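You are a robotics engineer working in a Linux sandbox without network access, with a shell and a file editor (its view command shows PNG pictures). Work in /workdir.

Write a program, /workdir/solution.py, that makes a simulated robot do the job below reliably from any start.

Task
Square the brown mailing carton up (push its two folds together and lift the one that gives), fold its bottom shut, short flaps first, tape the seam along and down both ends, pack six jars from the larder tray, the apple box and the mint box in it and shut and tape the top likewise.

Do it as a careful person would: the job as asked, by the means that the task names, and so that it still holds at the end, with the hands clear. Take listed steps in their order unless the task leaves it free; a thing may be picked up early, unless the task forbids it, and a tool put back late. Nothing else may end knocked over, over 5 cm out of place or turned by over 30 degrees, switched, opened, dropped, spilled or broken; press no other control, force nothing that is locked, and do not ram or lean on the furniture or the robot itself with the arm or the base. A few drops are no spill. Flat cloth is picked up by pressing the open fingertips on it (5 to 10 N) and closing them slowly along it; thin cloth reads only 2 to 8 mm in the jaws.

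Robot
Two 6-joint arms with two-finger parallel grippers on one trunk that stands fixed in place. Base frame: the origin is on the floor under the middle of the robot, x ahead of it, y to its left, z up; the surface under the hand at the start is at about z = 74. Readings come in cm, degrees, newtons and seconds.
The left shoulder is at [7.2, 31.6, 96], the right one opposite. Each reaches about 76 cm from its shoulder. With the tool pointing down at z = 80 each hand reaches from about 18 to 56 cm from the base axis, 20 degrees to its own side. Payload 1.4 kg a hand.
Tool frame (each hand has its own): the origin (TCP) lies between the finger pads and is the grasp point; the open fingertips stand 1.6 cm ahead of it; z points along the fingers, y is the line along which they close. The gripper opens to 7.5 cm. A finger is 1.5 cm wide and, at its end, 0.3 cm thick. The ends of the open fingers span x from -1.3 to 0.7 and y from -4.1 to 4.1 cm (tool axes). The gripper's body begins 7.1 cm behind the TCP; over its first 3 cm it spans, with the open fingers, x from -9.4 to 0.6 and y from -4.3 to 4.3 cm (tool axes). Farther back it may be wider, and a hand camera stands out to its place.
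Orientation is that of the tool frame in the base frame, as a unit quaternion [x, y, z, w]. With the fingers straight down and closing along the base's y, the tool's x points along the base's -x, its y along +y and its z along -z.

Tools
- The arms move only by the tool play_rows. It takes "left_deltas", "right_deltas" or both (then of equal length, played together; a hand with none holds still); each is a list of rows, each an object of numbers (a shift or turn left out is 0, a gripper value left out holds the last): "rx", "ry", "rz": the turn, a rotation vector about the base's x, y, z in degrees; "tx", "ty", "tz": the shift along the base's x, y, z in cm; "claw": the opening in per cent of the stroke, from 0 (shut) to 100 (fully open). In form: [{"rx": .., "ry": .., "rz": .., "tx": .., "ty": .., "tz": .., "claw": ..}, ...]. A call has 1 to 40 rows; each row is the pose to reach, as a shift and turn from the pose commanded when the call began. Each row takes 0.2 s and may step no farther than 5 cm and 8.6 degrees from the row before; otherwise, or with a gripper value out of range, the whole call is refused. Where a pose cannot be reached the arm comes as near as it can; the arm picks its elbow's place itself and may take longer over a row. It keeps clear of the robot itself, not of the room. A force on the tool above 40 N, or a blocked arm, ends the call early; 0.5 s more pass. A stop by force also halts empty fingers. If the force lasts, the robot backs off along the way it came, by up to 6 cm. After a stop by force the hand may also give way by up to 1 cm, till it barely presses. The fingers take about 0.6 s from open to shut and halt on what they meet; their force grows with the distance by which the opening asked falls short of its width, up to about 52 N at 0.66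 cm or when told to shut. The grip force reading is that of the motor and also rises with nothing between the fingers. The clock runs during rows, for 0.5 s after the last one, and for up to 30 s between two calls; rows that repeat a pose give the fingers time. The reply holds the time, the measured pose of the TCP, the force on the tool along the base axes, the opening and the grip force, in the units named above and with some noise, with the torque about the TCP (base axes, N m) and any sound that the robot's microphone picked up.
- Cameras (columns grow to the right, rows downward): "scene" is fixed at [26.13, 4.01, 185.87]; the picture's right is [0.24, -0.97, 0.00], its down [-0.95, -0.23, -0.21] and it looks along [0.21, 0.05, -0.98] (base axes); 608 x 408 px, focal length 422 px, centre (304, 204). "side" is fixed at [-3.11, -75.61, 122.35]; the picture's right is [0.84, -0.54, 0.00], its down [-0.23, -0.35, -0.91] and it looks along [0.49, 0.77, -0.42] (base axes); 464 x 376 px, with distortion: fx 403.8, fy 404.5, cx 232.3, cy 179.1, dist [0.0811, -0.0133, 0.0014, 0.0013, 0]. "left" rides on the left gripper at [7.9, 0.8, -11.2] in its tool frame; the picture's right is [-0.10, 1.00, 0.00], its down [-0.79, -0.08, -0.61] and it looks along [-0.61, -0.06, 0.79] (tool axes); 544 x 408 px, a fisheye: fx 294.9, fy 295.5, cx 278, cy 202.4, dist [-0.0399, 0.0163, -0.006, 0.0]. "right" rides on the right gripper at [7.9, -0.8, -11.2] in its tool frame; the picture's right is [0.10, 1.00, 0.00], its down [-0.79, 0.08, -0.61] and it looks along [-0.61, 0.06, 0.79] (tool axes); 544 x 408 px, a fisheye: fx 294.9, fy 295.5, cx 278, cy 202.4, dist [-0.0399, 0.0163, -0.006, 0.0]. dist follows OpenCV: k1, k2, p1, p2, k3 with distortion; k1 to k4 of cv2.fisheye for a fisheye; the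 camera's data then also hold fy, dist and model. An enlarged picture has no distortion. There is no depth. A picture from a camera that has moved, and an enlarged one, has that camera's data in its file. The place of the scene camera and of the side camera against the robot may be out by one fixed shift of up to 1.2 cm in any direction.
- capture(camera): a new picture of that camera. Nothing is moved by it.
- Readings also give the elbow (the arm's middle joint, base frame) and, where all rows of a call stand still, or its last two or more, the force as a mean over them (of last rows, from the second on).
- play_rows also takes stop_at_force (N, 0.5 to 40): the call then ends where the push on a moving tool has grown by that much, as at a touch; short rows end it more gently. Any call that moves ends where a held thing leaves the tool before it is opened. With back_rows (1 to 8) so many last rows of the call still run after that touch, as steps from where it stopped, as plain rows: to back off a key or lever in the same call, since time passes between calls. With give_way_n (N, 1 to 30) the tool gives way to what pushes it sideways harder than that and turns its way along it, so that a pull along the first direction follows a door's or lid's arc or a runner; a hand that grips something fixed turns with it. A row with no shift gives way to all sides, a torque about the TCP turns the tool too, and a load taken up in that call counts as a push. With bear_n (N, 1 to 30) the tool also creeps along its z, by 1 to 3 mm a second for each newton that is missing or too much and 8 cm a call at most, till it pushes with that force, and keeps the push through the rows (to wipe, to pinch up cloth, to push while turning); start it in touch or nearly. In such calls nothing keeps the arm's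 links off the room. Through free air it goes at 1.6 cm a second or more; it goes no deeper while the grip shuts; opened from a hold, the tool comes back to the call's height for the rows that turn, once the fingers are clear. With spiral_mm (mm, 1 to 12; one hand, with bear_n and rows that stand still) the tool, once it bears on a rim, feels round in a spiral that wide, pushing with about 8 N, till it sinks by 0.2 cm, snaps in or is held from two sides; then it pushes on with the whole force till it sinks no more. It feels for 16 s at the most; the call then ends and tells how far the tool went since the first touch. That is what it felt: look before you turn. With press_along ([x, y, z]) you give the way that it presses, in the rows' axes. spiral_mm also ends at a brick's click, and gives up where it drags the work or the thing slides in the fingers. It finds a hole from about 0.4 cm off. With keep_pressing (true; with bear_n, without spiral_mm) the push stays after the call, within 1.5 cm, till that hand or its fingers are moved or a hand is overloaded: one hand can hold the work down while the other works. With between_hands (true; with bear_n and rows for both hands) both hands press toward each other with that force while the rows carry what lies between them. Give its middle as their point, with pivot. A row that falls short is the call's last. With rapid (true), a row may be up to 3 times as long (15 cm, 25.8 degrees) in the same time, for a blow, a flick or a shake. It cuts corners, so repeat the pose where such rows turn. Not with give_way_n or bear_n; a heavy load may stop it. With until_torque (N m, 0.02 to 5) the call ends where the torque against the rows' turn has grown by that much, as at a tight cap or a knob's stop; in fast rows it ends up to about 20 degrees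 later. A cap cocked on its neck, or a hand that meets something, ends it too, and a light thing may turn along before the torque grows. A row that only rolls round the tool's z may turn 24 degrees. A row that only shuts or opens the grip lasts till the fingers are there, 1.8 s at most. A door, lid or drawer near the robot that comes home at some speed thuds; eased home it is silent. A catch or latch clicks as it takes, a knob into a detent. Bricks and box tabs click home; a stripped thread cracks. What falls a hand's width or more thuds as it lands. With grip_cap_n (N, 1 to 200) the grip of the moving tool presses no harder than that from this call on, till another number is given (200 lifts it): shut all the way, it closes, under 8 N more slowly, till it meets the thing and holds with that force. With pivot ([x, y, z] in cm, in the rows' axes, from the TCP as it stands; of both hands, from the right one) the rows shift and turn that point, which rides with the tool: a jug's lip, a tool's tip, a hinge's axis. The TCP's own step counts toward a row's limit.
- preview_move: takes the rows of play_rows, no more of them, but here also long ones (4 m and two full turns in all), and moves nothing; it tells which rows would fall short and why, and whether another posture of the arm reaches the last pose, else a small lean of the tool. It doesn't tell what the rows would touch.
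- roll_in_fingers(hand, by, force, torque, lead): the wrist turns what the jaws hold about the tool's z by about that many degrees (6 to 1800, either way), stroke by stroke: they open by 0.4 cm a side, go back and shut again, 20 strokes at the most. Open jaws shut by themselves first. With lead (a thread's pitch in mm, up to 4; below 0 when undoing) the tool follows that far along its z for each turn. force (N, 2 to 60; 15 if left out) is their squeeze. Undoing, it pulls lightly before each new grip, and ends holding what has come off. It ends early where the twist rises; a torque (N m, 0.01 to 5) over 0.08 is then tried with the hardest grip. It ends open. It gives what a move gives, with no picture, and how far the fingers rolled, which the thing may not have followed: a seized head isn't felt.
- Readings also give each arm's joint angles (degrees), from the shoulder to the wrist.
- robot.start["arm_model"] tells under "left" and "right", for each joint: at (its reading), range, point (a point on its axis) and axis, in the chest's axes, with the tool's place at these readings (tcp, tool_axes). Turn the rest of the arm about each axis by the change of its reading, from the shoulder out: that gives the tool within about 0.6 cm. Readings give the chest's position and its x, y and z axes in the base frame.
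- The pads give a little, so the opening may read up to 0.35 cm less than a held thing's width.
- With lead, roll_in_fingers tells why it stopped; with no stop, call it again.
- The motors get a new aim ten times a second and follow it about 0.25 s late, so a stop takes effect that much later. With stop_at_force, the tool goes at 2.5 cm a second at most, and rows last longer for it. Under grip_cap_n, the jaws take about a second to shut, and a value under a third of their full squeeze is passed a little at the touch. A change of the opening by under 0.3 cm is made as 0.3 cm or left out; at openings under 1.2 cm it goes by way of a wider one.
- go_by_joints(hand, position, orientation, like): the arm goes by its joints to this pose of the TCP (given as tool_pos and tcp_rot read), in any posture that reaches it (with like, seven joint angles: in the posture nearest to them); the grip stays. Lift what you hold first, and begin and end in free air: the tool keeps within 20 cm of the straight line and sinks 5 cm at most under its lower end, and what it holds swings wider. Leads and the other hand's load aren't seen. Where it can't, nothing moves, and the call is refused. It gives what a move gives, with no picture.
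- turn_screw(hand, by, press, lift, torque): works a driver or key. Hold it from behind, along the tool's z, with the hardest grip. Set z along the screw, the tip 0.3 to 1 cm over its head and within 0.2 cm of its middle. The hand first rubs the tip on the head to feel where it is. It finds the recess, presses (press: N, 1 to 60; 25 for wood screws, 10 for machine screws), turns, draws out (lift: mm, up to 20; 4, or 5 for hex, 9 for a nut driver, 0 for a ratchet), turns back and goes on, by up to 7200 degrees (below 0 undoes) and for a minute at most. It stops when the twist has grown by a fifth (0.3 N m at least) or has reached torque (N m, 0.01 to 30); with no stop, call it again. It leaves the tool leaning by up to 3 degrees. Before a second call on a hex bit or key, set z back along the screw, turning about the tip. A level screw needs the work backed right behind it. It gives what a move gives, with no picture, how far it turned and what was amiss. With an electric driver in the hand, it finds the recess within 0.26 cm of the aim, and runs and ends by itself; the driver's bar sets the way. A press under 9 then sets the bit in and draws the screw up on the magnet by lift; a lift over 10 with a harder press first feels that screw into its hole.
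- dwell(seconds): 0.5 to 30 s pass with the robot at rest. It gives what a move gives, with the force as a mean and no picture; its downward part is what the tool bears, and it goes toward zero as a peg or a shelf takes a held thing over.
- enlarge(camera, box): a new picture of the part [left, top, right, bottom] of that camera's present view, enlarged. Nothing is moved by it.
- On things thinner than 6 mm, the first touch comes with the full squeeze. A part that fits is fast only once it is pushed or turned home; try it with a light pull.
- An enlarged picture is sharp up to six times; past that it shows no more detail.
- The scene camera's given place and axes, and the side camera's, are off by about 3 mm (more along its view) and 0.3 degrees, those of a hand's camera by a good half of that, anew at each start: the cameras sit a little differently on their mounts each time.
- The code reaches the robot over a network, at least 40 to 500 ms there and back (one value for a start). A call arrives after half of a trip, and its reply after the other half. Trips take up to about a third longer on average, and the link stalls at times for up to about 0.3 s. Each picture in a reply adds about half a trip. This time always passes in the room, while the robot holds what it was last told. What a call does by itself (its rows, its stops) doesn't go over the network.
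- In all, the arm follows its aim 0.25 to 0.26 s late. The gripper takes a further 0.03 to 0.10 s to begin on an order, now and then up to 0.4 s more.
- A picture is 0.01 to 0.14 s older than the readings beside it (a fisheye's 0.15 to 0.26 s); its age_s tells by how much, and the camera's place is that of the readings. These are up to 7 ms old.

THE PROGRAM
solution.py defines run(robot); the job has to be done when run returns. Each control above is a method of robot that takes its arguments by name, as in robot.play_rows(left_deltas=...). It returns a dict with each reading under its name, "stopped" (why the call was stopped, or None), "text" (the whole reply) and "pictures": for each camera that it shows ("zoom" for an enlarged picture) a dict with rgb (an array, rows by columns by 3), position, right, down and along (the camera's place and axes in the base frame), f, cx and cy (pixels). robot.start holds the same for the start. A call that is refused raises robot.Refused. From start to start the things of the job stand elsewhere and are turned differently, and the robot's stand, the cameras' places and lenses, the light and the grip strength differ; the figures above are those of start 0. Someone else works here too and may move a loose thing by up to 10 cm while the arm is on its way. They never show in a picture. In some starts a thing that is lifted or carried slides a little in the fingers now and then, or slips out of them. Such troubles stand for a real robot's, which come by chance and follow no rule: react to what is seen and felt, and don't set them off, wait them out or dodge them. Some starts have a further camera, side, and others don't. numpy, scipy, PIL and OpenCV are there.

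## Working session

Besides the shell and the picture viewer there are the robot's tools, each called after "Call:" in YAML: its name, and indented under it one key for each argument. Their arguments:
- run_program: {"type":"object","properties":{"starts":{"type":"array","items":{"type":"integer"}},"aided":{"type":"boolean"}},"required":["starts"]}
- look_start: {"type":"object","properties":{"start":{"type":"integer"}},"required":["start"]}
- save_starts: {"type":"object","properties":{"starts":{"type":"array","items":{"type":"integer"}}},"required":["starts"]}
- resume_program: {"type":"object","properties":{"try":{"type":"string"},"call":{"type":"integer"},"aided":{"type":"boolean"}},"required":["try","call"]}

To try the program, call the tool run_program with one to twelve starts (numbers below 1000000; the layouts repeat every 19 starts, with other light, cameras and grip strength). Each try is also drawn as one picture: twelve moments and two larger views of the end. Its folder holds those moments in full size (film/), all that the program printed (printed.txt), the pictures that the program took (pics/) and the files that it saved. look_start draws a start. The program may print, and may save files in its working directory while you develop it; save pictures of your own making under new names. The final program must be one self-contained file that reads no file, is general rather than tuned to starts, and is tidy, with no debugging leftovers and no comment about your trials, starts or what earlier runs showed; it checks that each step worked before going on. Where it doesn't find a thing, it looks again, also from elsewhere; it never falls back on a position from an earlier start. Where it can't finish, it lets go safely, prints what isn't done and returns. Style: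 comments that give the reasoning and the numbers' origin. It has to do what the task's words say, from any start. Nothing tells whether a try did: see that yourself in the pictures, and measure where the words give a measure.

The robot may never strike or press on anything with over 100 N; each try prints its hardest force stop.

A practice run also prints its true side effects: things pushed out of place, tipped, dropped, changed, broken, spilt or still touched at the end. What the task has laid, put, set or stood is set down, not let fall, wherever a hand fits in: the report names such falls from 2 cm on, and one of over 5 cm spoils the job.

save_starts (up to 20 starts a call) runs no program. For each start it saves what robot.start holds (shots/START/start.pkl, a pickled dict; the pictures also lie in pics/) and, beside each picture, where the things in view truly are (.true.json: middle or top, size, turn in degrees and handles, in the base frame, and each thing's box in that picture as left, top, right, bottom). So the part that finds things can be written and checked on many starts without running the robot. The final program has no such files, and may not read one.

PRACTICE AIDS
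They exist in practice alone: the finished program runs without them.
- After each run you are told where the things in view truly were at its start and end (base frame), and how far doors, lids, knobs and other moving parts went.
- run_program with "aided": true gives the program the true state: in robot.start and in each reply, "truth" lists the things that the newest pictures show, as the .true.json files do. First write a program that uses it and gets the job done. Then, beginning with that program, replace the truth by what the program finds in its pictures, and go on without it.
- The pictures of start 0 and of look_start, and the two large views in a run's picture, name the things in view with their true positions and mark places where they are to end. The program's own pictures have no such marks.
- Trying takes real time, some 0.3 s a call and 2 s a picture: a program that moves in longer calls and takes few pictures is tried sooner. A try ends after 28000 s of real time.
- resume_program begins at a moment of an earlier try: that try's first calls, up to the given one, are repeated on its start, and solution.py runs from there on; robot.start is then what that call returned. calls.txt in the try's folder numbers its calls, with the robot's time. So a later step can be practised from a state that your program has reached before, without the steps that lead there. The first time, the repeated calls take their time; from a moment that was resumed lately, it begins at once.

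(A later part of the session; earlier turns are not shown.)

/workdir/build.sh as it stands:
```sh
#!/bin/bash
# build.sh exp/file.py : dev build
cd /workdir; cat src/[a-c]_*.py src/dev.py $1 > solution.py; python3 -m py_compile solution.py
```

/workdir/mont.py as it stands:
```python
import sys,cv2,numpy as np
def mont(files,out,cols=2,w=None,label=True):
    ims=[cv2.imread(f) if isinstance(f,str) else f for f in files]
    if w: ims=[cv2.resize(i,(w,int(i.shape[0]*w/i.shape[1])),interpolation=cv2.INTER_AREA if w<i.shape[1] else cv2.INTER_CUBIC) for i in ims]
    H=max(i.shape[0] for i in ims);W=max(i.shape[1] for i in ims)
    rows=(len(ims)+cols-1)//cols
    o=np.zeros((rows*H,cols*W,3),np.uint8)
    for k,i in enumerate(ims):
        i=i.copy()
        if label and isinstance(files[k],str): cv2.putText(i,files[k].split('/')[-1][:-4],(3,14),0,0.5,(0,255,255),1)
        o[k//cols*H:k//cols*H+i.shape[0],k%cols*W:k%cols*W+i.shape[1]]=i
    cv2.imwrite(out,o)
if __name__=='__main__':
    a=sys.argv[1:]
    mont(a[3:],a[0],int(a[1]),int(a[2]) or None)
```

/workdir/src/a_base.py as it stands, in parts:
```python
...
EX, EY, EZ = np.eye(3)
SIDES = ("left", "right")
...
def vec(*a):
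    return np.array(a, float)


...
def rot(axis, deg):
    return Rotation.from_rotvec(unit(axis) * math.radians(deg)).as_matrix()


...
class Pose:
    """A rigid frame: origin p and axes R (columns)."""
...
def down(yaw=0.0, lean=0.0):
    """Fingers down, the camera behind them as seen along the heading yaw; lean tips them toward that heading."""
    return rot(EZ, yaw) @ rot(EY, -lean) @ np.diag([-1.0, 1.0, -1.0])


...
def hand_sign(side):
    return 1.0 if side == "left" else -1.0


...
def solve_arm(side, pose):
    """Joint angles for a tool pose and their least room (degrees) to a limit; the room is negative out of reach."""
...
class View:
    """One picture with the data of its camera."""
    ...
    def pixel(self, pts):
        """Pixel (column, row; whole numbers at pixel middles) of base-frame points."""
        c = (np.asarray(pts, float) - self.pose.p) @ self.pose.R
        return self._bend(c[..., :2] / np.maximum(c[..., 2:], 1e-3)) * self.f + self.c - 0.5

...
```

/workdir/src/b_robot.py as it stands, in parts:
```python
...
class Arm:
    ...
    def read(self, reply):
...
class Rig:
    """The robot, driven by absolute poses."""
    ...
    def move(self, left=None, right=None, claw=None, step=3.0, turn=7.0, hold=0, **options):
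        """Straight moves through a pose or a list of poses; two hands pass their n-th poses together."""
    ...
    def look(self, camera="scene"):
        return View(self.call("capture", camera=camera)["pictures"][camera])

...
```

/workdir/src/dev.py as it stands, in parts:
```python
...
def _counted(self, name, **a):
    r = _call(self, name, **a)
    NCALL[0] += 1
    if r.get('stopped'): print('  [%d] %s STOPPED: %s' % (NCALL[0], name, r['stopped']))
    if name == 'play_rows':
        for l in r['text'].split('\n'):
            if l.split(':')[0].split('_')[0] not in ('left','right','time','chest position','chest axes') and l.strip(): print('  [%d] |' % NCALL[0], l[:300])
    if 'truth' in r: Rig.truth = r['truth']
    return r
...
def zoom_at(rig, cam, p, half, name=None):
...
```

Call:
run_program:
  starts: [12]
  aided: true

```text
start 12: the program ran to its end; ended at 21 s after 20 calls; force stops 0; side effects: none; picture: runs/003_start12/film.png
truly, at the start (base frame, cm): brown mailing carton middle [39.3, 5.3, 74.2], turned -110.0 degrees; jar middle [52.4, 40.7, 77.7], turned -90.0 degrees; brown mailing carton inside top [35.3, 6.7, 81.9], turned -110.0 degrees; jar middle [44.5, 32.3, 77.7], turned -99.0 degrees; jar middle [44.5, 40.7, 77.7], turned -81.0 degrees; jar middle [52.4, 32.3, 77.7], turned -81.0 degrees; jar middle [36.6, 40.7, 77.7], turned -99.0 degrees; jar middle [36.6, 32.3, 77.7], turned -90.0 degrees; apple box middle [38.8, -41.8, 77.6], turned -91.0 degrees; mint box middle [50.1, -40.0, 77.6], turned -107.0 degrees; red tape gun middle [48.2, -21.0, 76.9], turned 3.0 degrees; brown mailing carton right wall middle [33.0, -12.2, 74.4], turned to 2.0 degrees (shut 90.0, open 0.0); larder tray middle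 [44.5, 36.5, 74.7], turned -90.0 degrees; brown mailing carton back top flap middle [42.3, -11.8, 75.1], turned to 0.4 degrees (shut 90.0, open 0.0); brown mailing carton right bottom flap middle [25.3, -9.4, 74.4], turned to -0.0 degrees (shut 90.0, open 0.0); brown mailing carton back wall middle [34.2, -8.9, 75.1], turned to 178.0 degrees (shut 90.0, open 0.0)
truly, at the end (base frame, cm): brown mailing carton middle [39.3, 5.3, 74.2], turned -110.0 degrees; jar middle [52.4, 40.7, 77.7], turned -90.0 degrees; brown mailing carton inside top [35.3, 6.7, 81.9], turned -110.0 degrees; jar middle [44.5, 32.3, 77.7], turned -99.0 degrees; jar middle [44.5, 40.7, 77.7], turned -81.0 degrees; jar middle [52.4, 32.3, 77.7], turned -81.0 degrees; jar middle [36.6, 40.7, 77.7], turned -99.0 degrees; jar middle [36.6, 32.3, 77.7], turned -90.0 degrees; apple box middle [38.8, -41.8, 77.6], turned -91.0 degrees; mint box middle [50.1, -40.0, 77.6], turned -107.0 degrees; brown mailing carton left bottom flap middle [32.7, 11.3, 74.9], turned to 0.0 degrees (shut 90.0, open 0.0); brown mailing carton right wall middle [33.0, -12.2, 74.4], turned to 2.0 degrees (shut 90.0, open 0.0); red tape gun middle [48.2, -21.0, 76.9], turned 3.0 degrees; brown mailing carton back top flap middle [42.3, -11.8, 75.1], turned to 0.4 degrees (shut 90.0, open 0.0); brown mailing carton left wall middle [40.4, 8.6, 74.9], turned to 2.0 degrees (shut 90.0, open 0.0); brown mailing carton front bottom flap middle [31.1, 8.2, 74.2], turned to 0.0 degrees (shut 90.0, open 0.0)
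truly, parts that move: brown mailing carton right wall turns from 90 (shut) to 0 (open) degrees: 2 at the start, 2 to 2 on the way, 2 at the end; brown mailing carton back top flap turns from 90 (shut) to 0 (open) degrees: 0.4 at the start, 0.4 to 0.4 on the way, 0.4 at the end; brown mailing carton right bottom flap turns from 90 (shut) to 0 (open) degrees: -0 at the start, -0 to -0 on the way, -0 at the end; brown mailing carton back wall turns from 90 (shut) to 0 (open) degrees: 178 at the start, 178 to 178 on the way, 178 at the end; brown mailing carton left bottom flap turns from 90 (shut) to 0 (open) degrees: 0 at the start, 0 to 0 on the way, 0 at the end; brown mailing carton left wall turns from 90 (shut) to 0 (open) degrees: 2 at the start, 2 to 2 on the way, 2 at the end; brown mailing carton front bottom flap turns from 90 (shut) to 0 (open) degrees: 0 at the start, 0 to 0 on the way, 0 at the end; brown mailing carton right top flap turns from 90 (shut) to 0 (open) degrees: -0 at the start, -0 to -0 on the way, -0 at the end
0.02] [-0.2  0.1 -0.1] F [-2.   0.8  0.5] gap 7.5 0.1 q [17. 18. 98. 64. 90. 17.]
[1] m1 r aim [ 45. -25.  92.] err [ 0.04 -0.04  0.1 ] [-0.  -0.1  0.1] F [-2.4  0.6  0.3] gap 7.5 0.0 q [ 6. 39. 66. 75. 90.  6.]
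[2] dw l aim [35. 20. 92.] err [-0.09 -0.03  0.02] [-0.2  0.1 -0.1] F [-2.2  1.5 -0.3] gap 7.5 0.1 q [17. 18. 98. 65. 90. 17.]
[2] dw r aim [ 45. -25.  92.] err [ 0.05 -0.04  0.1 ] [ 0.1 -0.1  0.1] F [-0.9  0.  -0.4] gap 7.5 0.0 q [ 6. 39. 66. 75. 90.  6.]
  [5] | right joints allow a turn about the tool's z of: [110.0, -120.0]
[5] m2 l aim [35. 20. 92.] err [-0.08 -0.03  0.02] [-0.2 -0.  -0.1] F [-1.1  0.5 -1.3] gap 7.5 0.1 q [17. 18. 98. 64. 90. 17.]
[5] m2 r aim [ 54. -25.  88.] err [-0.03  0.12  0.12] [ 0.1  0.1 -0.1] F [-4.9 -0.2 -1.3] gap 7.5 0.1 q [ 6. 41. 71. 48. 92.  6.]
  [7] | right joints allow a turn about the tool's z of: [190.0, -50.0]
[7] m2 l aim [35. 20. 92.] err [-0.07 -0.05  0.02] [-0.2 -0.  -0.1] F [-1.1  0.5  0. ] gap 7.5 0.1 q [17. 18. 98. 64. 90. 17.]
[7] m2 r aim [ 50. -32.  88.] err [-0.05  0.03 -0.04] [ 0.1 -0.3 -0.2] F [ 2.8 -0.6  0.7] gap 7.5 0.0 q [ -4.  36.  80.  55.  72. -63.]
  [9] | right joints allow a turn about the tool's z of: [30.0, -30.0]
[9] m2 l aim [35. 20. 92.] err [-0.06 -0.04  0.02] [-0.2 -0.  -0.1] F [-0.2  0.2 -0.6] gap 7.5 0.1 q [17. 18. 98. 64. 90. 17.]
[9] m2 r aim [ 52. -12.  88.] err [-0.03 -0.03  0.02] [-0.  -0.2  0.2] F [-4.6 -3.1 -0.8] gap 7.5 0.0 q [ 23.  55.  46.  77. 110.  82.]
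  [13] | right joints allow a turn about the tool's z of: [110.0, -130.0]
[13] m2 l aim [35. 20. 92.] err [-0.06 -0.04  0.02] [-0.2 -0.  -0.1] F [-1.   0.1 -0.3] gap 7.5 0.1 q [17. 18. 98. 64. 90. 17.]
[13] m2 r aim [ 35. -25.  90.] err [ 0.04  0.01 -0.06] [-0.1  0.1 -0.1] F [3.2 1.2 0.3] gap 0.0 43.8 q [  9.  17. 104.  60.  90.   9.]
  [17] | right joints allow a turn about the tool's z of: [80.0, -160.0]
[17] m2 l aim [35. 20. 92.] err [-0.06 -0.04  0.01] [-0.2  0.  -0. ] F [-0.8 -0.5 -0.3] gap 7.5 0.0 q [17. 18. 98. 64. 90. 17.]
[17] m2 r aim [ 35. -25.  90.] err [-0.01  0.04 -0.03] [-0.2  0.1  0.2] F [ 1.3  0.1 -0.7] gap 7.5 0.0 q [  5.  15. 106.  59.  90.  37.]
  [19] | right joints allow a turn about the tool's z of: [170.0, -70.0]
[19] m2 l aim [35. 20. 92.] err [-0.05 -0.04  0.01] [-0.2  0.  -0. ] F [ 1.3  0.7 -0.6] gap 7.5 0.1 q [17. 18. 98. 64. 90. 17.]
[19] m2 r aim [ 35. -25.  90.] err [ 0.02  0.01 -0.01] [-0.2  0.  -0.4] F [-0.6 -0.2 -1.4] gap 7.5 0.0 q [ 16.  14. 107.  59.  90. -42.]
24.836801528930664
```

```bash
cd /workdir; head -c 2500 runs/003_start12/printed.txt; ls runs/003_start12 runs/003_start12/pics; cd runs/003_start12; python3 ../../mont.py ../../v.png 2 0 r1.png r2.png r3.png r4.png; python3 ../../mont.py ../../v2.png 3 0 s1.png s2.png s3.png s4.png g1.png g2.png
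```

```text
[0] start l aim [20.27 51.6  97.67] err [0. 0. 0.] [0. 0. 0.] F [0.1 0.3 0.4] gap 7.5 0.0 q [-49.   3. 103.  74.  90. -49.]
[0] start r aim [ 30.05 -39.36  97.46] err [0. 0. 0.] [0. 0. 0.] F [ 0.  -0.3  0.6] gap 7.5 0.0 q [-18.   6. 100.  74.  90. -18.]
(np.float64(0.03418249776833023), np.float64(0.07286498344411242)) (array([-48.95,   2.67, 102.64,  74.42,  90.39, -48.83]), np.float64(13.577400254769714))
(np.float64(0.03703856053221626), np.float64(0.1426121925066536)) (array([-18.1 ,   6.  ,  99.52,  74.52,  90.25, -17.87]), np.float64(13.481699281012482))
  [1] | left joints allow a turn about the tool's z of: [140.0, -100.0]
  [1] | right joints allow a turn about the tool's z of: [110.0, -130.0]
time: 3.0
left_tool_pos: [34.87, 19.97, 91.98]
left_tcp_rot: [0.001, 1.0, -0.002, -0.001]
left_ft_force: [-2.0, 0.8, 0.5]
left_moment: [-0.05, -0.02, -0.01]
left_finger_gap: 7.5
left_finger_force: 0.1
left_joint angles: [16.7, 17.8, 0.0, 97.7, 64.5, 89.7, 16.6]
left_elbow: [15.72, 27.09, 121.1]
right_tool_pos: [45.04, -25.04, 92.1]
right_tcp_rot: [-0.001, 1.0, 0.0, 0.001]
right_ft_force: [-2.4, 0.6, 0.3]
right_moment: [-0.01, -0.01, -0.01]
right_finger_gap: 7.5
right_finger_force: 0.0
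right_joint angles: [6.5, 38.6, 0.0, 66.3, 75.0, 90.0, 6.4]
right_elbow: [24.4, -27.89, 116.59]
left joints allow a turn about the tool's z of: [140.0, -100.0]
right joints allow a turn about the tool's z of: [110.0, -130.0]
chest position: [-0.02, -0.01, 95.99]
chest axes: [[1.0, 0.0, 0.0], [0.0, 1.0, 0.0], [0.0, 0.0, 1.0]] ['stopped', 'text', 'time', 'left_tool_pos', 'left_tcp_rot', 'left_ft_force', 'left_moment', 'left_finger_gap', 'left_finger_force', 'left_joint angles', 'left_elbow', 'right_tool_pos', 'right_tcp_rot', 'right_ft_force', 'right_moment', 'right_finger_gap', 'right_finger_force', 'right_joint angles', 'right_elbow', "left joints allow a turn about the tool's z of", "right joints allow a turn about the tool's z of", 'chest position', 'chest axes', 'truth', 'pictures'] [] 2.718186140060425
[1] m1 l aim [35. 20. 92.] err [-0.13 -0.03 -0.02] [-0.2  0.1 -0.1] F [-2.   0.8  0.5] gap 7.5 0.1 q [17. 18. 98. 64. 90. 17.]
[1] m1 r aim [ 45. -25.  92.] err [ 0.04 -0.04  0.1 ] [-0.  -0.1  0.1] F [-2.4  0.6  0.3] gap 7.5 0.0 q [ 6. 39. 66. 75. 90.  6.]
[2] dw l aim [35. 20. 92.] err [-0.09 -0.03  0.02] [-0.2  0.1 -0.1] F [-2.2  1.5 -0.3] gap 7.5 0.1 q [17. 18. 98. 65. 90. 17.]
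[2] dw r aim [ 45. -25.  92.] err [ 0.05 -0.04  0.1 ] [ 0.1 -0.1  0.1] F [-0.9  0.  -0.4] gap 7.runs/003_start12:
calls.txt
film
film.png
g1.png
g2.png
pics
printed.txt
r1.png
r2.png
r3.png
r4.png
s1.png
s2.png
s3.png
s4.png
solution.py

runs/003_start12/pics:
000_left.json
000_left.png
000_right.json
000_right.png
000_scene.json
000_scene.png
000_side.json
000_side.png
003_right.json
003_right.png
004_zoom.json
004_zoom.png
007_right.json
007_right.png
009_right.json
009_right.png
012_right.json
012_right.png
013_zoom.json
013_zoom.png
014_zoom.json
014_zoom.png
016_zoom.json
016_zoom.png
017_zoom.json
017_zoom.png
018_zoom.json
018_zoom.png
020_zoom.json
020_zoom.png
023_zoom.json
023_zoom.png
```

View /workdir/v.png

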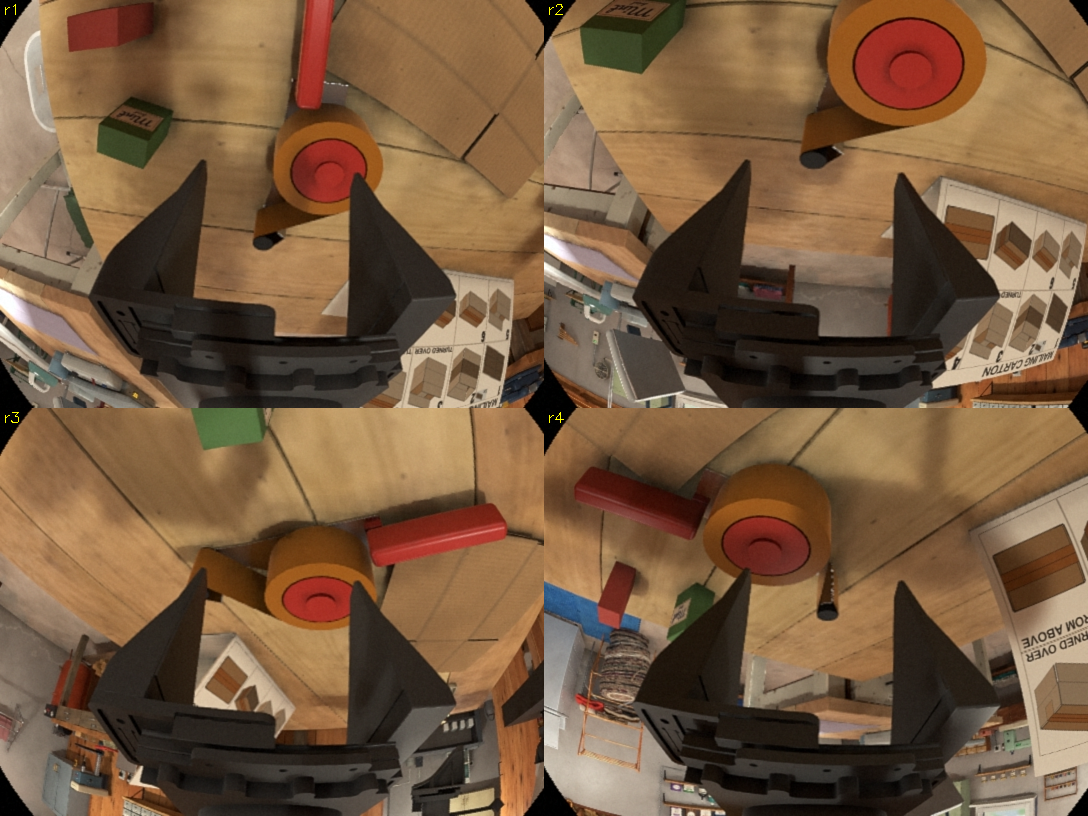

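View /workdir/v2.png

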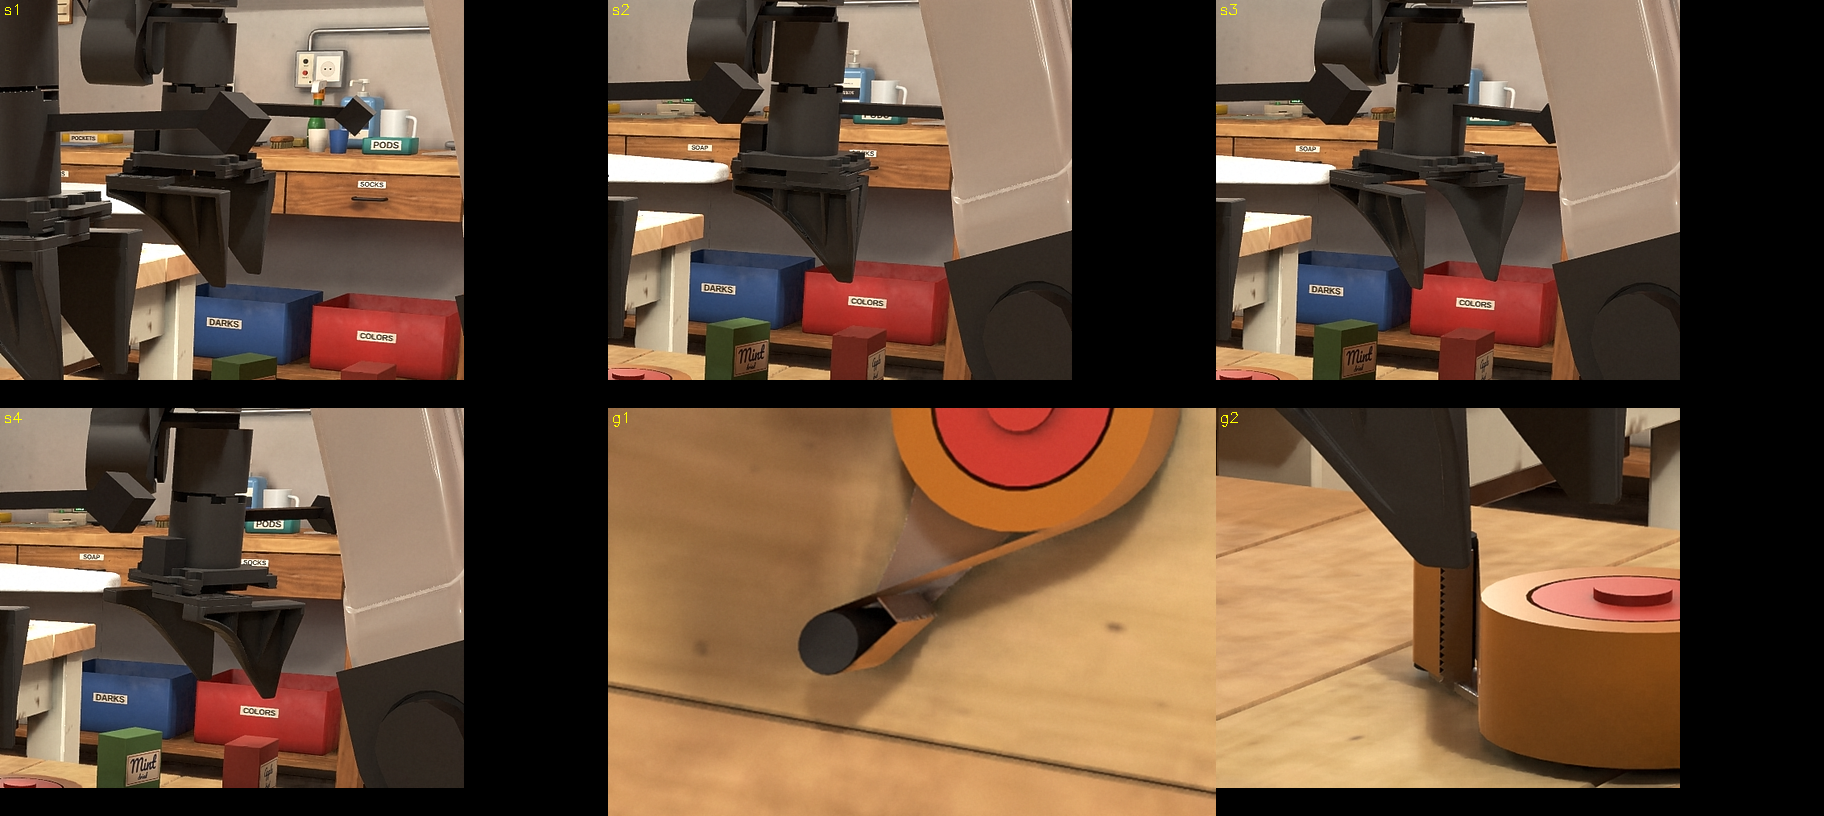

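```bash
cd /workdir; sed -i "s/if l.split(':')\[0\].split('_')\[0\] not in ('left','right','time','chest position','chest axes') and l.strip():/if l.split(':')[0].split('_')[0] not in ('left','right','time','chest position','chest axes') and l.strip() and 'joints allow' not in l:/" src/dev.py
cat > exp/e2.py <<'E'
def run(robot):
    rig = Rig(robot)
    rng=np.random.default_rng(1)
    D={'start':robot.start,'tiles':[],'shots':[]}
    park={s:Pose((14,hand_sign(s)*56,98),down(hand_sign(s)*60)) for s in SIDES}
    rig.move(left=park['left'],right=park['right'],step=4.5,turn=8.5)
    D['scene']=rig.look('scene'); D['side']=rig.look('side')
    for x in (36,66):
        for y in (-38,0,38):
            D['tiles'].append(zoom_at(rig,'scene',vec(x,y,74),22))
    D['gun']=zoom_at(rig,'scene',vec(52,-25,78),17)
    for k in range(16):
        g={}
        for s in SIDES:
            sg=hand_sign(s)
            while True:
                p=vec(rng.uniform(30,58),sg*rng.uniform(14,45),rng.uniform(88,102))
                P=Pose(p,down(rng.uniform(-60,60),rng.uniform(-5,35))@rot(EZ,rng.uniform(-30,30))@rot(EX,rng.uniform(-20,20)))
                if solve_arm(s,P)[1]>6: break
            g[s]=P
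        rig.move(**g,step=4.5,turn=8.5,hold=1)
        for s in SIDES:
            v=rig.look(s)
            D['shots'].append((s,v.__dict__|{'pose':(v.pose.p,v.pose.R)},rig.arms[s].q,rig.arms[s].at.p,rig.arms[s].at.R))
    for k in ('scene','side','gun'): D[k]=D[k].__dict__|{'pose':(D[k].pose.p,D[k].pose.R)}
    D['tiles']=[v.__dict__|{'pose':(v.pose.p,v.pose.R)} for v in D['tiles']]
    pickle.dump(D,open('data.pkl','wb'))
E
./build.sh exp/e2.py
```

```text
(no output)
```

Call:
run_program:
  starts: [12,6,18]

```text
start 12: the program ran to its end; ended at 43 s after 58 calls; force stops 0; side effects: none; picture: runs/004_start12/film.png
truly, at the start (base frame, cm): brown mailing carton middle [39.3, 5.3, 74.2], turned -110.0 degrees; jar middle [52.4, 40.7, 77.7], turned -90.0 degrees; brown mailing carton inside top [35.3, 6.7, 81.9], turned -110.0 degrees; jar middle [44.5, 32.3, 77.7], turned -99.0 degrees; jar middle [44.5, 40.7, 77.7], turned -81.0 degrees; jar middle [52.4, 32.3, 77.7], turned -81.0 degrees; jar middle [36.6, 40.7, 77.7], turned -99.0 degrees; jar middle [36.6, 32.3, 77.7], turned -90.0 degrees; apple box middle [38.8, -41.8, 77.6], turned -91.0 degrees; mint box middle [50.1, -40.0, 77.6], turned -107.0 degrees; red tape gun middle [48.2, -21.0, 76.9], turned 3.0 degrees; brown mailing carton right wall middle [33.0, -12.2, 74.4], turned to 2.0 degrees (shut 90.0, open 0.0); larder tray middle [44.5, 36.5, 74.7], turned -90.0 degrees; brown mailing carton back top flap middle [42.3, -11.8, 75.1], turned to 0.4 degrees (shut 90.0, open 0.0); brown mailing carton right bottom flap middle [25.3, -9.4, 74.4], turned to -0.0 degrees (shut 90.0, open 0.0); brown mailing carton back wall middle [34.2, -8.9, 75.1], turned to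 178.0 degrees (shut 90.0, open 0.0)
truly, at the end (base frame, cm): brown mailing carton middle [39.3, 5.3, 74.2], turned -110.0 degrees; jar middle [52.4, 40.7, 77.7], turned -90.0 degrees; brown mailing carton inside top [35.3, 6.7, 81.9], turned -110.0 degrees; jar middle [44.5, 32.3, 77.7], turned -99.0 degrees; jar middle [44.5, 40.7, 77.7], turned -81.0 degrees; jar middle [52.4, 32.3, 77.7], turned -81.0 degrees; jar middle [36.6, 40.7, 77.7], turned -99.0 degrees; jar middle [36.6, 32.3, 77.7], turned -90.0 degrees; apple box middle [38.8, -41.8, 77.6], turned -91.0 degrees; mint box middle [50.1, -40.0, 77.6], turned -107.0 degrees; red tape gun middle [48.2, -21.0, 76.9], turned 3.0 degrees; larder tray middle [44.5, 36.5, 74.7], turned -90.0 degrees; brown mailing carton back top flap middle [42.3, -11.8, 75.1], turned to 0.4 degrees (shut 90.0, open 0.0); brown mailing carton front top flap middle [47.4, 2.4, 74.2], turned to 0.0 degrees (shut 90.0, open 0.0); brown mailing carton back wall middle [34.2, -8.9, 75.1], turned to 178.0 degrees (shut 90.0, open 0.0); brown mailing carton left top flap middle [48.2, 5.8, 74.9], turned to 0.0 degrees (shut 90.0, open 0.0)
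truly, parts that move: brown mailing carton right wall turns from 90 (shut) to 0 (open) degrees: 2 at the start, 2 to 2 on the way, 2 at the end; brown mailing carton back top flap turns from 90 (shut) to 0 (open) degrees: 0.4 at the start, 0.4 to 0.4 on the way, 0.4 at the end; brown mailing carton right bottom flap turns from 90 (shut) to 0 (open) degrees: -0 at the start, -0 to -0 on the way, -0 at the end; brown mailing carton back wall turns from 90 (shut) to 0 (open) degrees: 178 at the start, 178 to 178 on the way, 178 at the end; brown mailing carton left bottom flap turns from 90 (shut) to 0 (open) degrees: 0 at the start, 0 to 0 on the way, 0 at the end; brown mailing carton left wall turns from 90 (shut) to 0 (open) degrees: 2 at the start, 2 to 2 on the way, 2 at the end; brown mailing carton front bottom flap turns from 90 (shut) to 0 (open) degrees: 0 at the start, 0 to 0 on the way, 0 at the end; brown mailing carton left top flap turns from 90 (shut) to 0 (open) degrees: 0 at the start, 0 to 0 on the way, 0 at the end

start 6: the program ran to its end; ended at 49 s after 58 calls; force stops 0; side effects: none; picture: runs/004_start6/film.png
truly, at the start (base frame, cm): brown mailing carton middle [42.8, -9.6, 74.2], turned -96.0 degrees; jar middle [49.5, 25.7, 77.7], turned -81.0 degrees; brown mailing carton inside top [38.6, -9.1, 81.9], turned -96.0 degrees; jar middle [49.5, 17.3, 77.7], turned -99.0 degrees; jar middle [57.4, 17.3, 77.7], turned -81.0 degrees; jar middle [41.6, 17.3, 77.7], turned -90.0 degrees; jar middle [41.6, 25.7, 77.7], turned -99.0 degrees; jar middle [57.4, 25.7, 77.7], turned -90.0 degrees; apple box middle [43.9, -52.3, 77.6], turned -83.0 degrees; mint box middle [55.2, -54.7, 77.6], turned -69.0 degrees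; brown mailing carton left bottom flap middle [35.0, -5.2, 74.9], turned to 0.0 degrees (shut 90.0, open 0.0); brown mailing carton front bottom flap middle [34.2, -8.6, 74.2], turned to 0.0 degrees (shut 90.0, open 0.0); brown mailing carton left wall middle [43.2, -6.1, 74.9], turned to 2.0 degrees (shut 90.0, open 0.0); brown mailing carton back bottom flap middle [32.6, -23.5, 75.1], turned to 0.0 degrees (shut 90.0, open 0.0); brown mailing carton back wall middle [41.1, -24.5, 75.1], turned to 178.0 degrees (shut 90.0, open 0.0); brown mailing carton right bottom flap middle [32.6, -27.1, 74.4], turned to -0.0 degrees (shut 90.0, open 0.0)
truly, at the end (base frame, cm): brown mailing carton middle [42.8, -9.6, 74.2], turned -96.0 degrees; jar middle [49.5, 25.7, 77.7], turned -81.0 degrees; brown mailing carton inside top [38.6, -9.1, 81.9], turned -96.0 degrees; jar middle [49.5, 17.3, 77.7], turned -99.0 degrees; jar middle [57.4, 17.3, 77.7], turned -81.0 degrees; jar middle [41.6, 17.3, 77.7], turned -90.0 degrees; jar middle [41.6, 25.7, 77.7], turned -99.0 degrees; jar middle [57.4, 25.7, 77.7], turned -90.0 degrees; apple box middle [43.9, -52.3, 77.6], turned -83.0 degrees; mint box middle [55.2, -54.7, 77.6], turned -69.0 degrees; brown mailing carton front top flap middle [51.4, -10.5, 74.2], turned to 0.0 degrees (shut 90.0, open 0.0); brown mailing carton left top flap middle [51.4, -7.0, 74.9], turned to 0.0 degrees (shut 90.0, open 0.0); brown mailing carton back top flap middle [49.7, -25.4, 75.1], turned to 0.2 degrees (shut 90.0, open 0.0); brown mailing carton left wall middle [43.2, -6.1, 74.9], turned to 2.0 degrees (shut 90.0, open 0.0); larder tray middle [49.5, 21.5, 74.7], turned -90.0 degrees; brown mailing carton back wall middle [41.1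, -24.5, 75.1], turned to 178.0 degrees (shut 90.0, open 0.0)
truly, parts that move: brown mailing carton left bottom flap turns from 90 (shut) to 0 (open) degrees: 0 at the start, 0 to 0 on the way, 0 at the end; brown mailing carton front bottom flap turns from 90 (shut) to 0 (open) degrees: 0 at the start, 0 to 0 on the way, 0 at the end; brown mailing carton left wall turns from 90 (shut) to 0 (open) degrees: 2 at the start, 2 to 2 on the way, 2 at the end; brown mailing carton back bottom flap turns from 90 (shut) to 0 (open) degrees: 0 at the start, 0 to 0 on the way, 0 at the end; brown mailing carton back wall turns from 90 (shut) to 0 (open) degrees: 178 at the start, 178 to 178 on the way, 178 at the end; brown mailing carton right bottom flap turns from 90 (shut) to 0 (open) degrees: -0 at the start, -0 to -0 on the way, -0 at the end; brown mailing carton right wall turns from 90 (shut) to 0 (open) degrees: 2 at the start, 2 to 2 on the way, 2 at the end; brown mailing carton right top flap turns from 90 (shut) to 0 (open) degrees: -0 at the start, -0 to -0 on the way, -0 at the end

start 18: the program ran to its end; ended at 73 s after 58 calls; force stops 0; side effects: none; picture: runs/004_start18/film.png
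truly, at the start (base frame, cm): brown mailing carton middle [39.3, 6.5, 74.2], turned -72.0 degrees; jar middle [36.6, 27.3, 77.7], turned -90.0 degrees; brown mailing carton inside top [35.3, 5.2, 81.8], turned -72.0 degrees; jar middle [36.6, 35.7, 77.7], turned -99.0 degrees; jar middle [52.4, 35.7, 77.7], turned -90.0 degrees; jar middle [44.5, 35.7, 77.7], turned -81.0 degrees; jar middle [44.5, 27.3, 77.7], turned -99.0 degrees; jar middle [52.4, 27.3, 77.7], turned -81.0 degrees; apple box middle [37.7, -44.4, 77.6], turned -100.0 degrees; mint box middle [50.7, -44.4, 77.6], turned -99.0 degrees; red tape gun middle [46.9, -25.9, 76.9], turned 18.0 degrees; brown mailing carton right bottom flap middle [37.2, -13.7, 74.4], turned to -0.0 degrees (shut 90.0, open 0.0); larder tray middle [44.5, 31.5, 74.7], turned -90.0 degrees; brown mailing carton back bottom flap middle [35.7, -10.5, 75.1], turned to 0.0 degrees (shut 90.0, open 0.0); brown mailing carton back wall middle [43.9, -7.8, 75.1], turned to 178.0 degrees (shut 90.0, open 0.0)
truly, at the end (base frame, cm): brown mailing carton middle [39.3, 6.5, 74.2], turned -72.0 degrees; jar middle [36.6, 27.3, 77.7], turned -90.0 degrees; brown mailing carton inside top [35.3, 5.2, 81.8], turned -72.0 degrees; jar middle [36.6, 35.7, 77.7], turned -99.0 degrees; jar middle [52.4, 35.7, 77.7], turned -90.0 degrees; jar middle [44.5, 35.7, 77.7], turned -81.0 degrees; jar middle [44.5, 27.3, 77.7], turned -99.0 degrees; jar middle [52.4, 27.3, 77.7], turned -81.0 degrees; apple box middle [37.7, -44.4, 77.6], turned -100.0 degrees; mint box middle [50.7, -44.4, 77.6], turned -99.0 degrees; red tape gun middle [46.9, -25.9, 76.9], turned 18.0 degrees; brown mailing carton right top flap middle [52.9, -8.6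, 74.4], turned to -0.0 degrees (shut 90.0, open 0.0); larder tray middle [44.5, 31.5, 74.7], turned -90.0 degrees; brown mailing carton back top flap middle [52.1, -5.1, 75.1], turned to 0.0 degrees (shut 90.0, open 0.0); brown mailing carton back wall middle [43.9, -7.8, 75.1], turned to 178.0 degrees (shut 90.0, open 0.0); brown mailing carton right bottom flap middle [37.2, -13.7, 74.4], turned to -0.0 degrees (shut 90.0, open 0.0)
truly, parts that move: brown mailing carton right bottom flap turns from 90 (shut) to 0 (open) degrees: -0 at the start, -0 to -0 on the way, -0 at the end; brown mailing carton back bottom flap turns from 90 (shut) to 0 (open) degrees: 0 at the start, 0 to 0 on the way, 0 at the end; brown mailing carton back wall turns from 90 (shut) to 0 (open) degrees: 178 at the start, 178 to 178 on the way, 178 at the end; brown mailing carton right top flap turns from 90 (shut) to 0 (open) degrees: -0 at the start, -0 to -0 on the way, -0 at the end; brown mailing carton back top flap turns from 90 (shut) to 0 (open) degrees: 0 at the start, 0 to 0 on the way, 0 at the end; brown mailing carton right wall turns from 90 (shut) to 0 (open) degrees: 2 at the start, 2 to 2 on the way, 2 at the end; brown mailing carton left top flap turns from 90 (shut) to 0 (open) degrees: 0 at the start, 0 to 0 on the way, 0 at the end; brown mailing carton left wall turns from 90 (shut) to 0 (open) degrees: 2 at the start, 2 to 2 on the way, 2 at the end
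```

```bash
cd /workdir; ls -l --time-style=full-iso runs/*/data.pkl runs/*/solution.py
```

```text
-rw-r--r-- 1 agent agent      816 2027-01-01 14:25:40.660705728 +0000 runs/002_start0/solution.py
-rw-r--r-- 1 agent agent    14269 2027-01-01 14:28:26.592390801 +0000 runs/003_start12/solution.py
-rw-r--r-- 1 agent agent 30413239 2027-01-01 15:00:20.606227300 +0000 runs/004_start12/data.pkl
-rw-r--r-- 1 agent agent    14127 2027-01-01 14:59:07.272370627 +0000 runs/004_start12/solution.py
-rw-r--r-- 1 agent agent 30413242 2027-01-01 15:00:46.791469121 +0000 runs/004_start18/data.pkl
-rw-r--r-- 1 agent agent    14127 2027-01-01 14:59:06.142496029 +0000 runs/004_start18/solution.py
-rw-r--r-- 1 agent agent 30413240 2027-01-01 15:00:25.851468238 +0000 runs/004_start6/data.pkl
-rw-r--r-- 1 agent agent    14127 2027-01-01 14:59:07.608092717 +0000 runs/004_start6/solution.py
```

```bash
cd /workdir
cat > off.py <<'E'
import glob,pickle
for f in sorted(glob.glob('/workdir/src/[a-c]_*.py')): exec(open(f).read())
np.set_printoptions(precision=2, suppress=True, linewidth=200)
def mkview(d):
    v=View.__new__(View); v.__dict__.update(d); v.pose=Pose(*d['pose']); return v
def save(name, v):
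    cv2.imwrite(name, cv2.cvtColor(v.rgb if isinstance(v, View) else v, cv2.COLOR_RGB2BGR))
def loadpic(path):
    import json
    d=json.load(open(path+'.json')); d['rgb']=cv2.cvtColor(cv2.imread(path+'.png'),cv2.COLOR_BGR2RGB); return View(d)
def ortho(v,z,x0,x1,y0,y1,res):
    X,Y=np.meshgrid(np.arange(x1,x0,-res),np.arange(y1,y0,-res),indexing='ij')
    P=np.stack([X,Y,np.full_like(X,z)],-1)
    px=v.pixel(P).astype(np.float32)
    ok=(((P-v.pose.p)@v.pose.R)[...,2]>1)&(px[...,0]>=0)&(px[...,1]>=0)&(px[...,0]<v.rgb.shape[1]-1)&(px[...,1]<v.rgb.shape[0]-1)
    return cv2.remap(v.rgb,px[...,0],px[...,1],cv2.INTER_LINEAR)*ok[...,None].astype(np.uint8),ok
E
python3 - <<'E'
exec(open('/workdir/off.py').read())
D=pickle.load(open('runs/004_start12/data.pkl','rb'))
M=None
for t in D['tiles']:
    o,ok=ortho(mkview(t),74,15,95,-70,70,0.125)
    M=o if M is None else np.where(ok[...,None],o,M)
save('v.png',M)
g=mkview(D['gun'])
o,_=ortho(g,79.6,30,68,-32,-10,0.05)
o2,_=ortho(g,74.2,30,68,-32,-10,0.05)
o3,_=ortho(g,78.4,30,68,-32,-10,0.05)
save('v2.png',np.hstack([o,o3,o2]))
E
```

```text
(no output)
```

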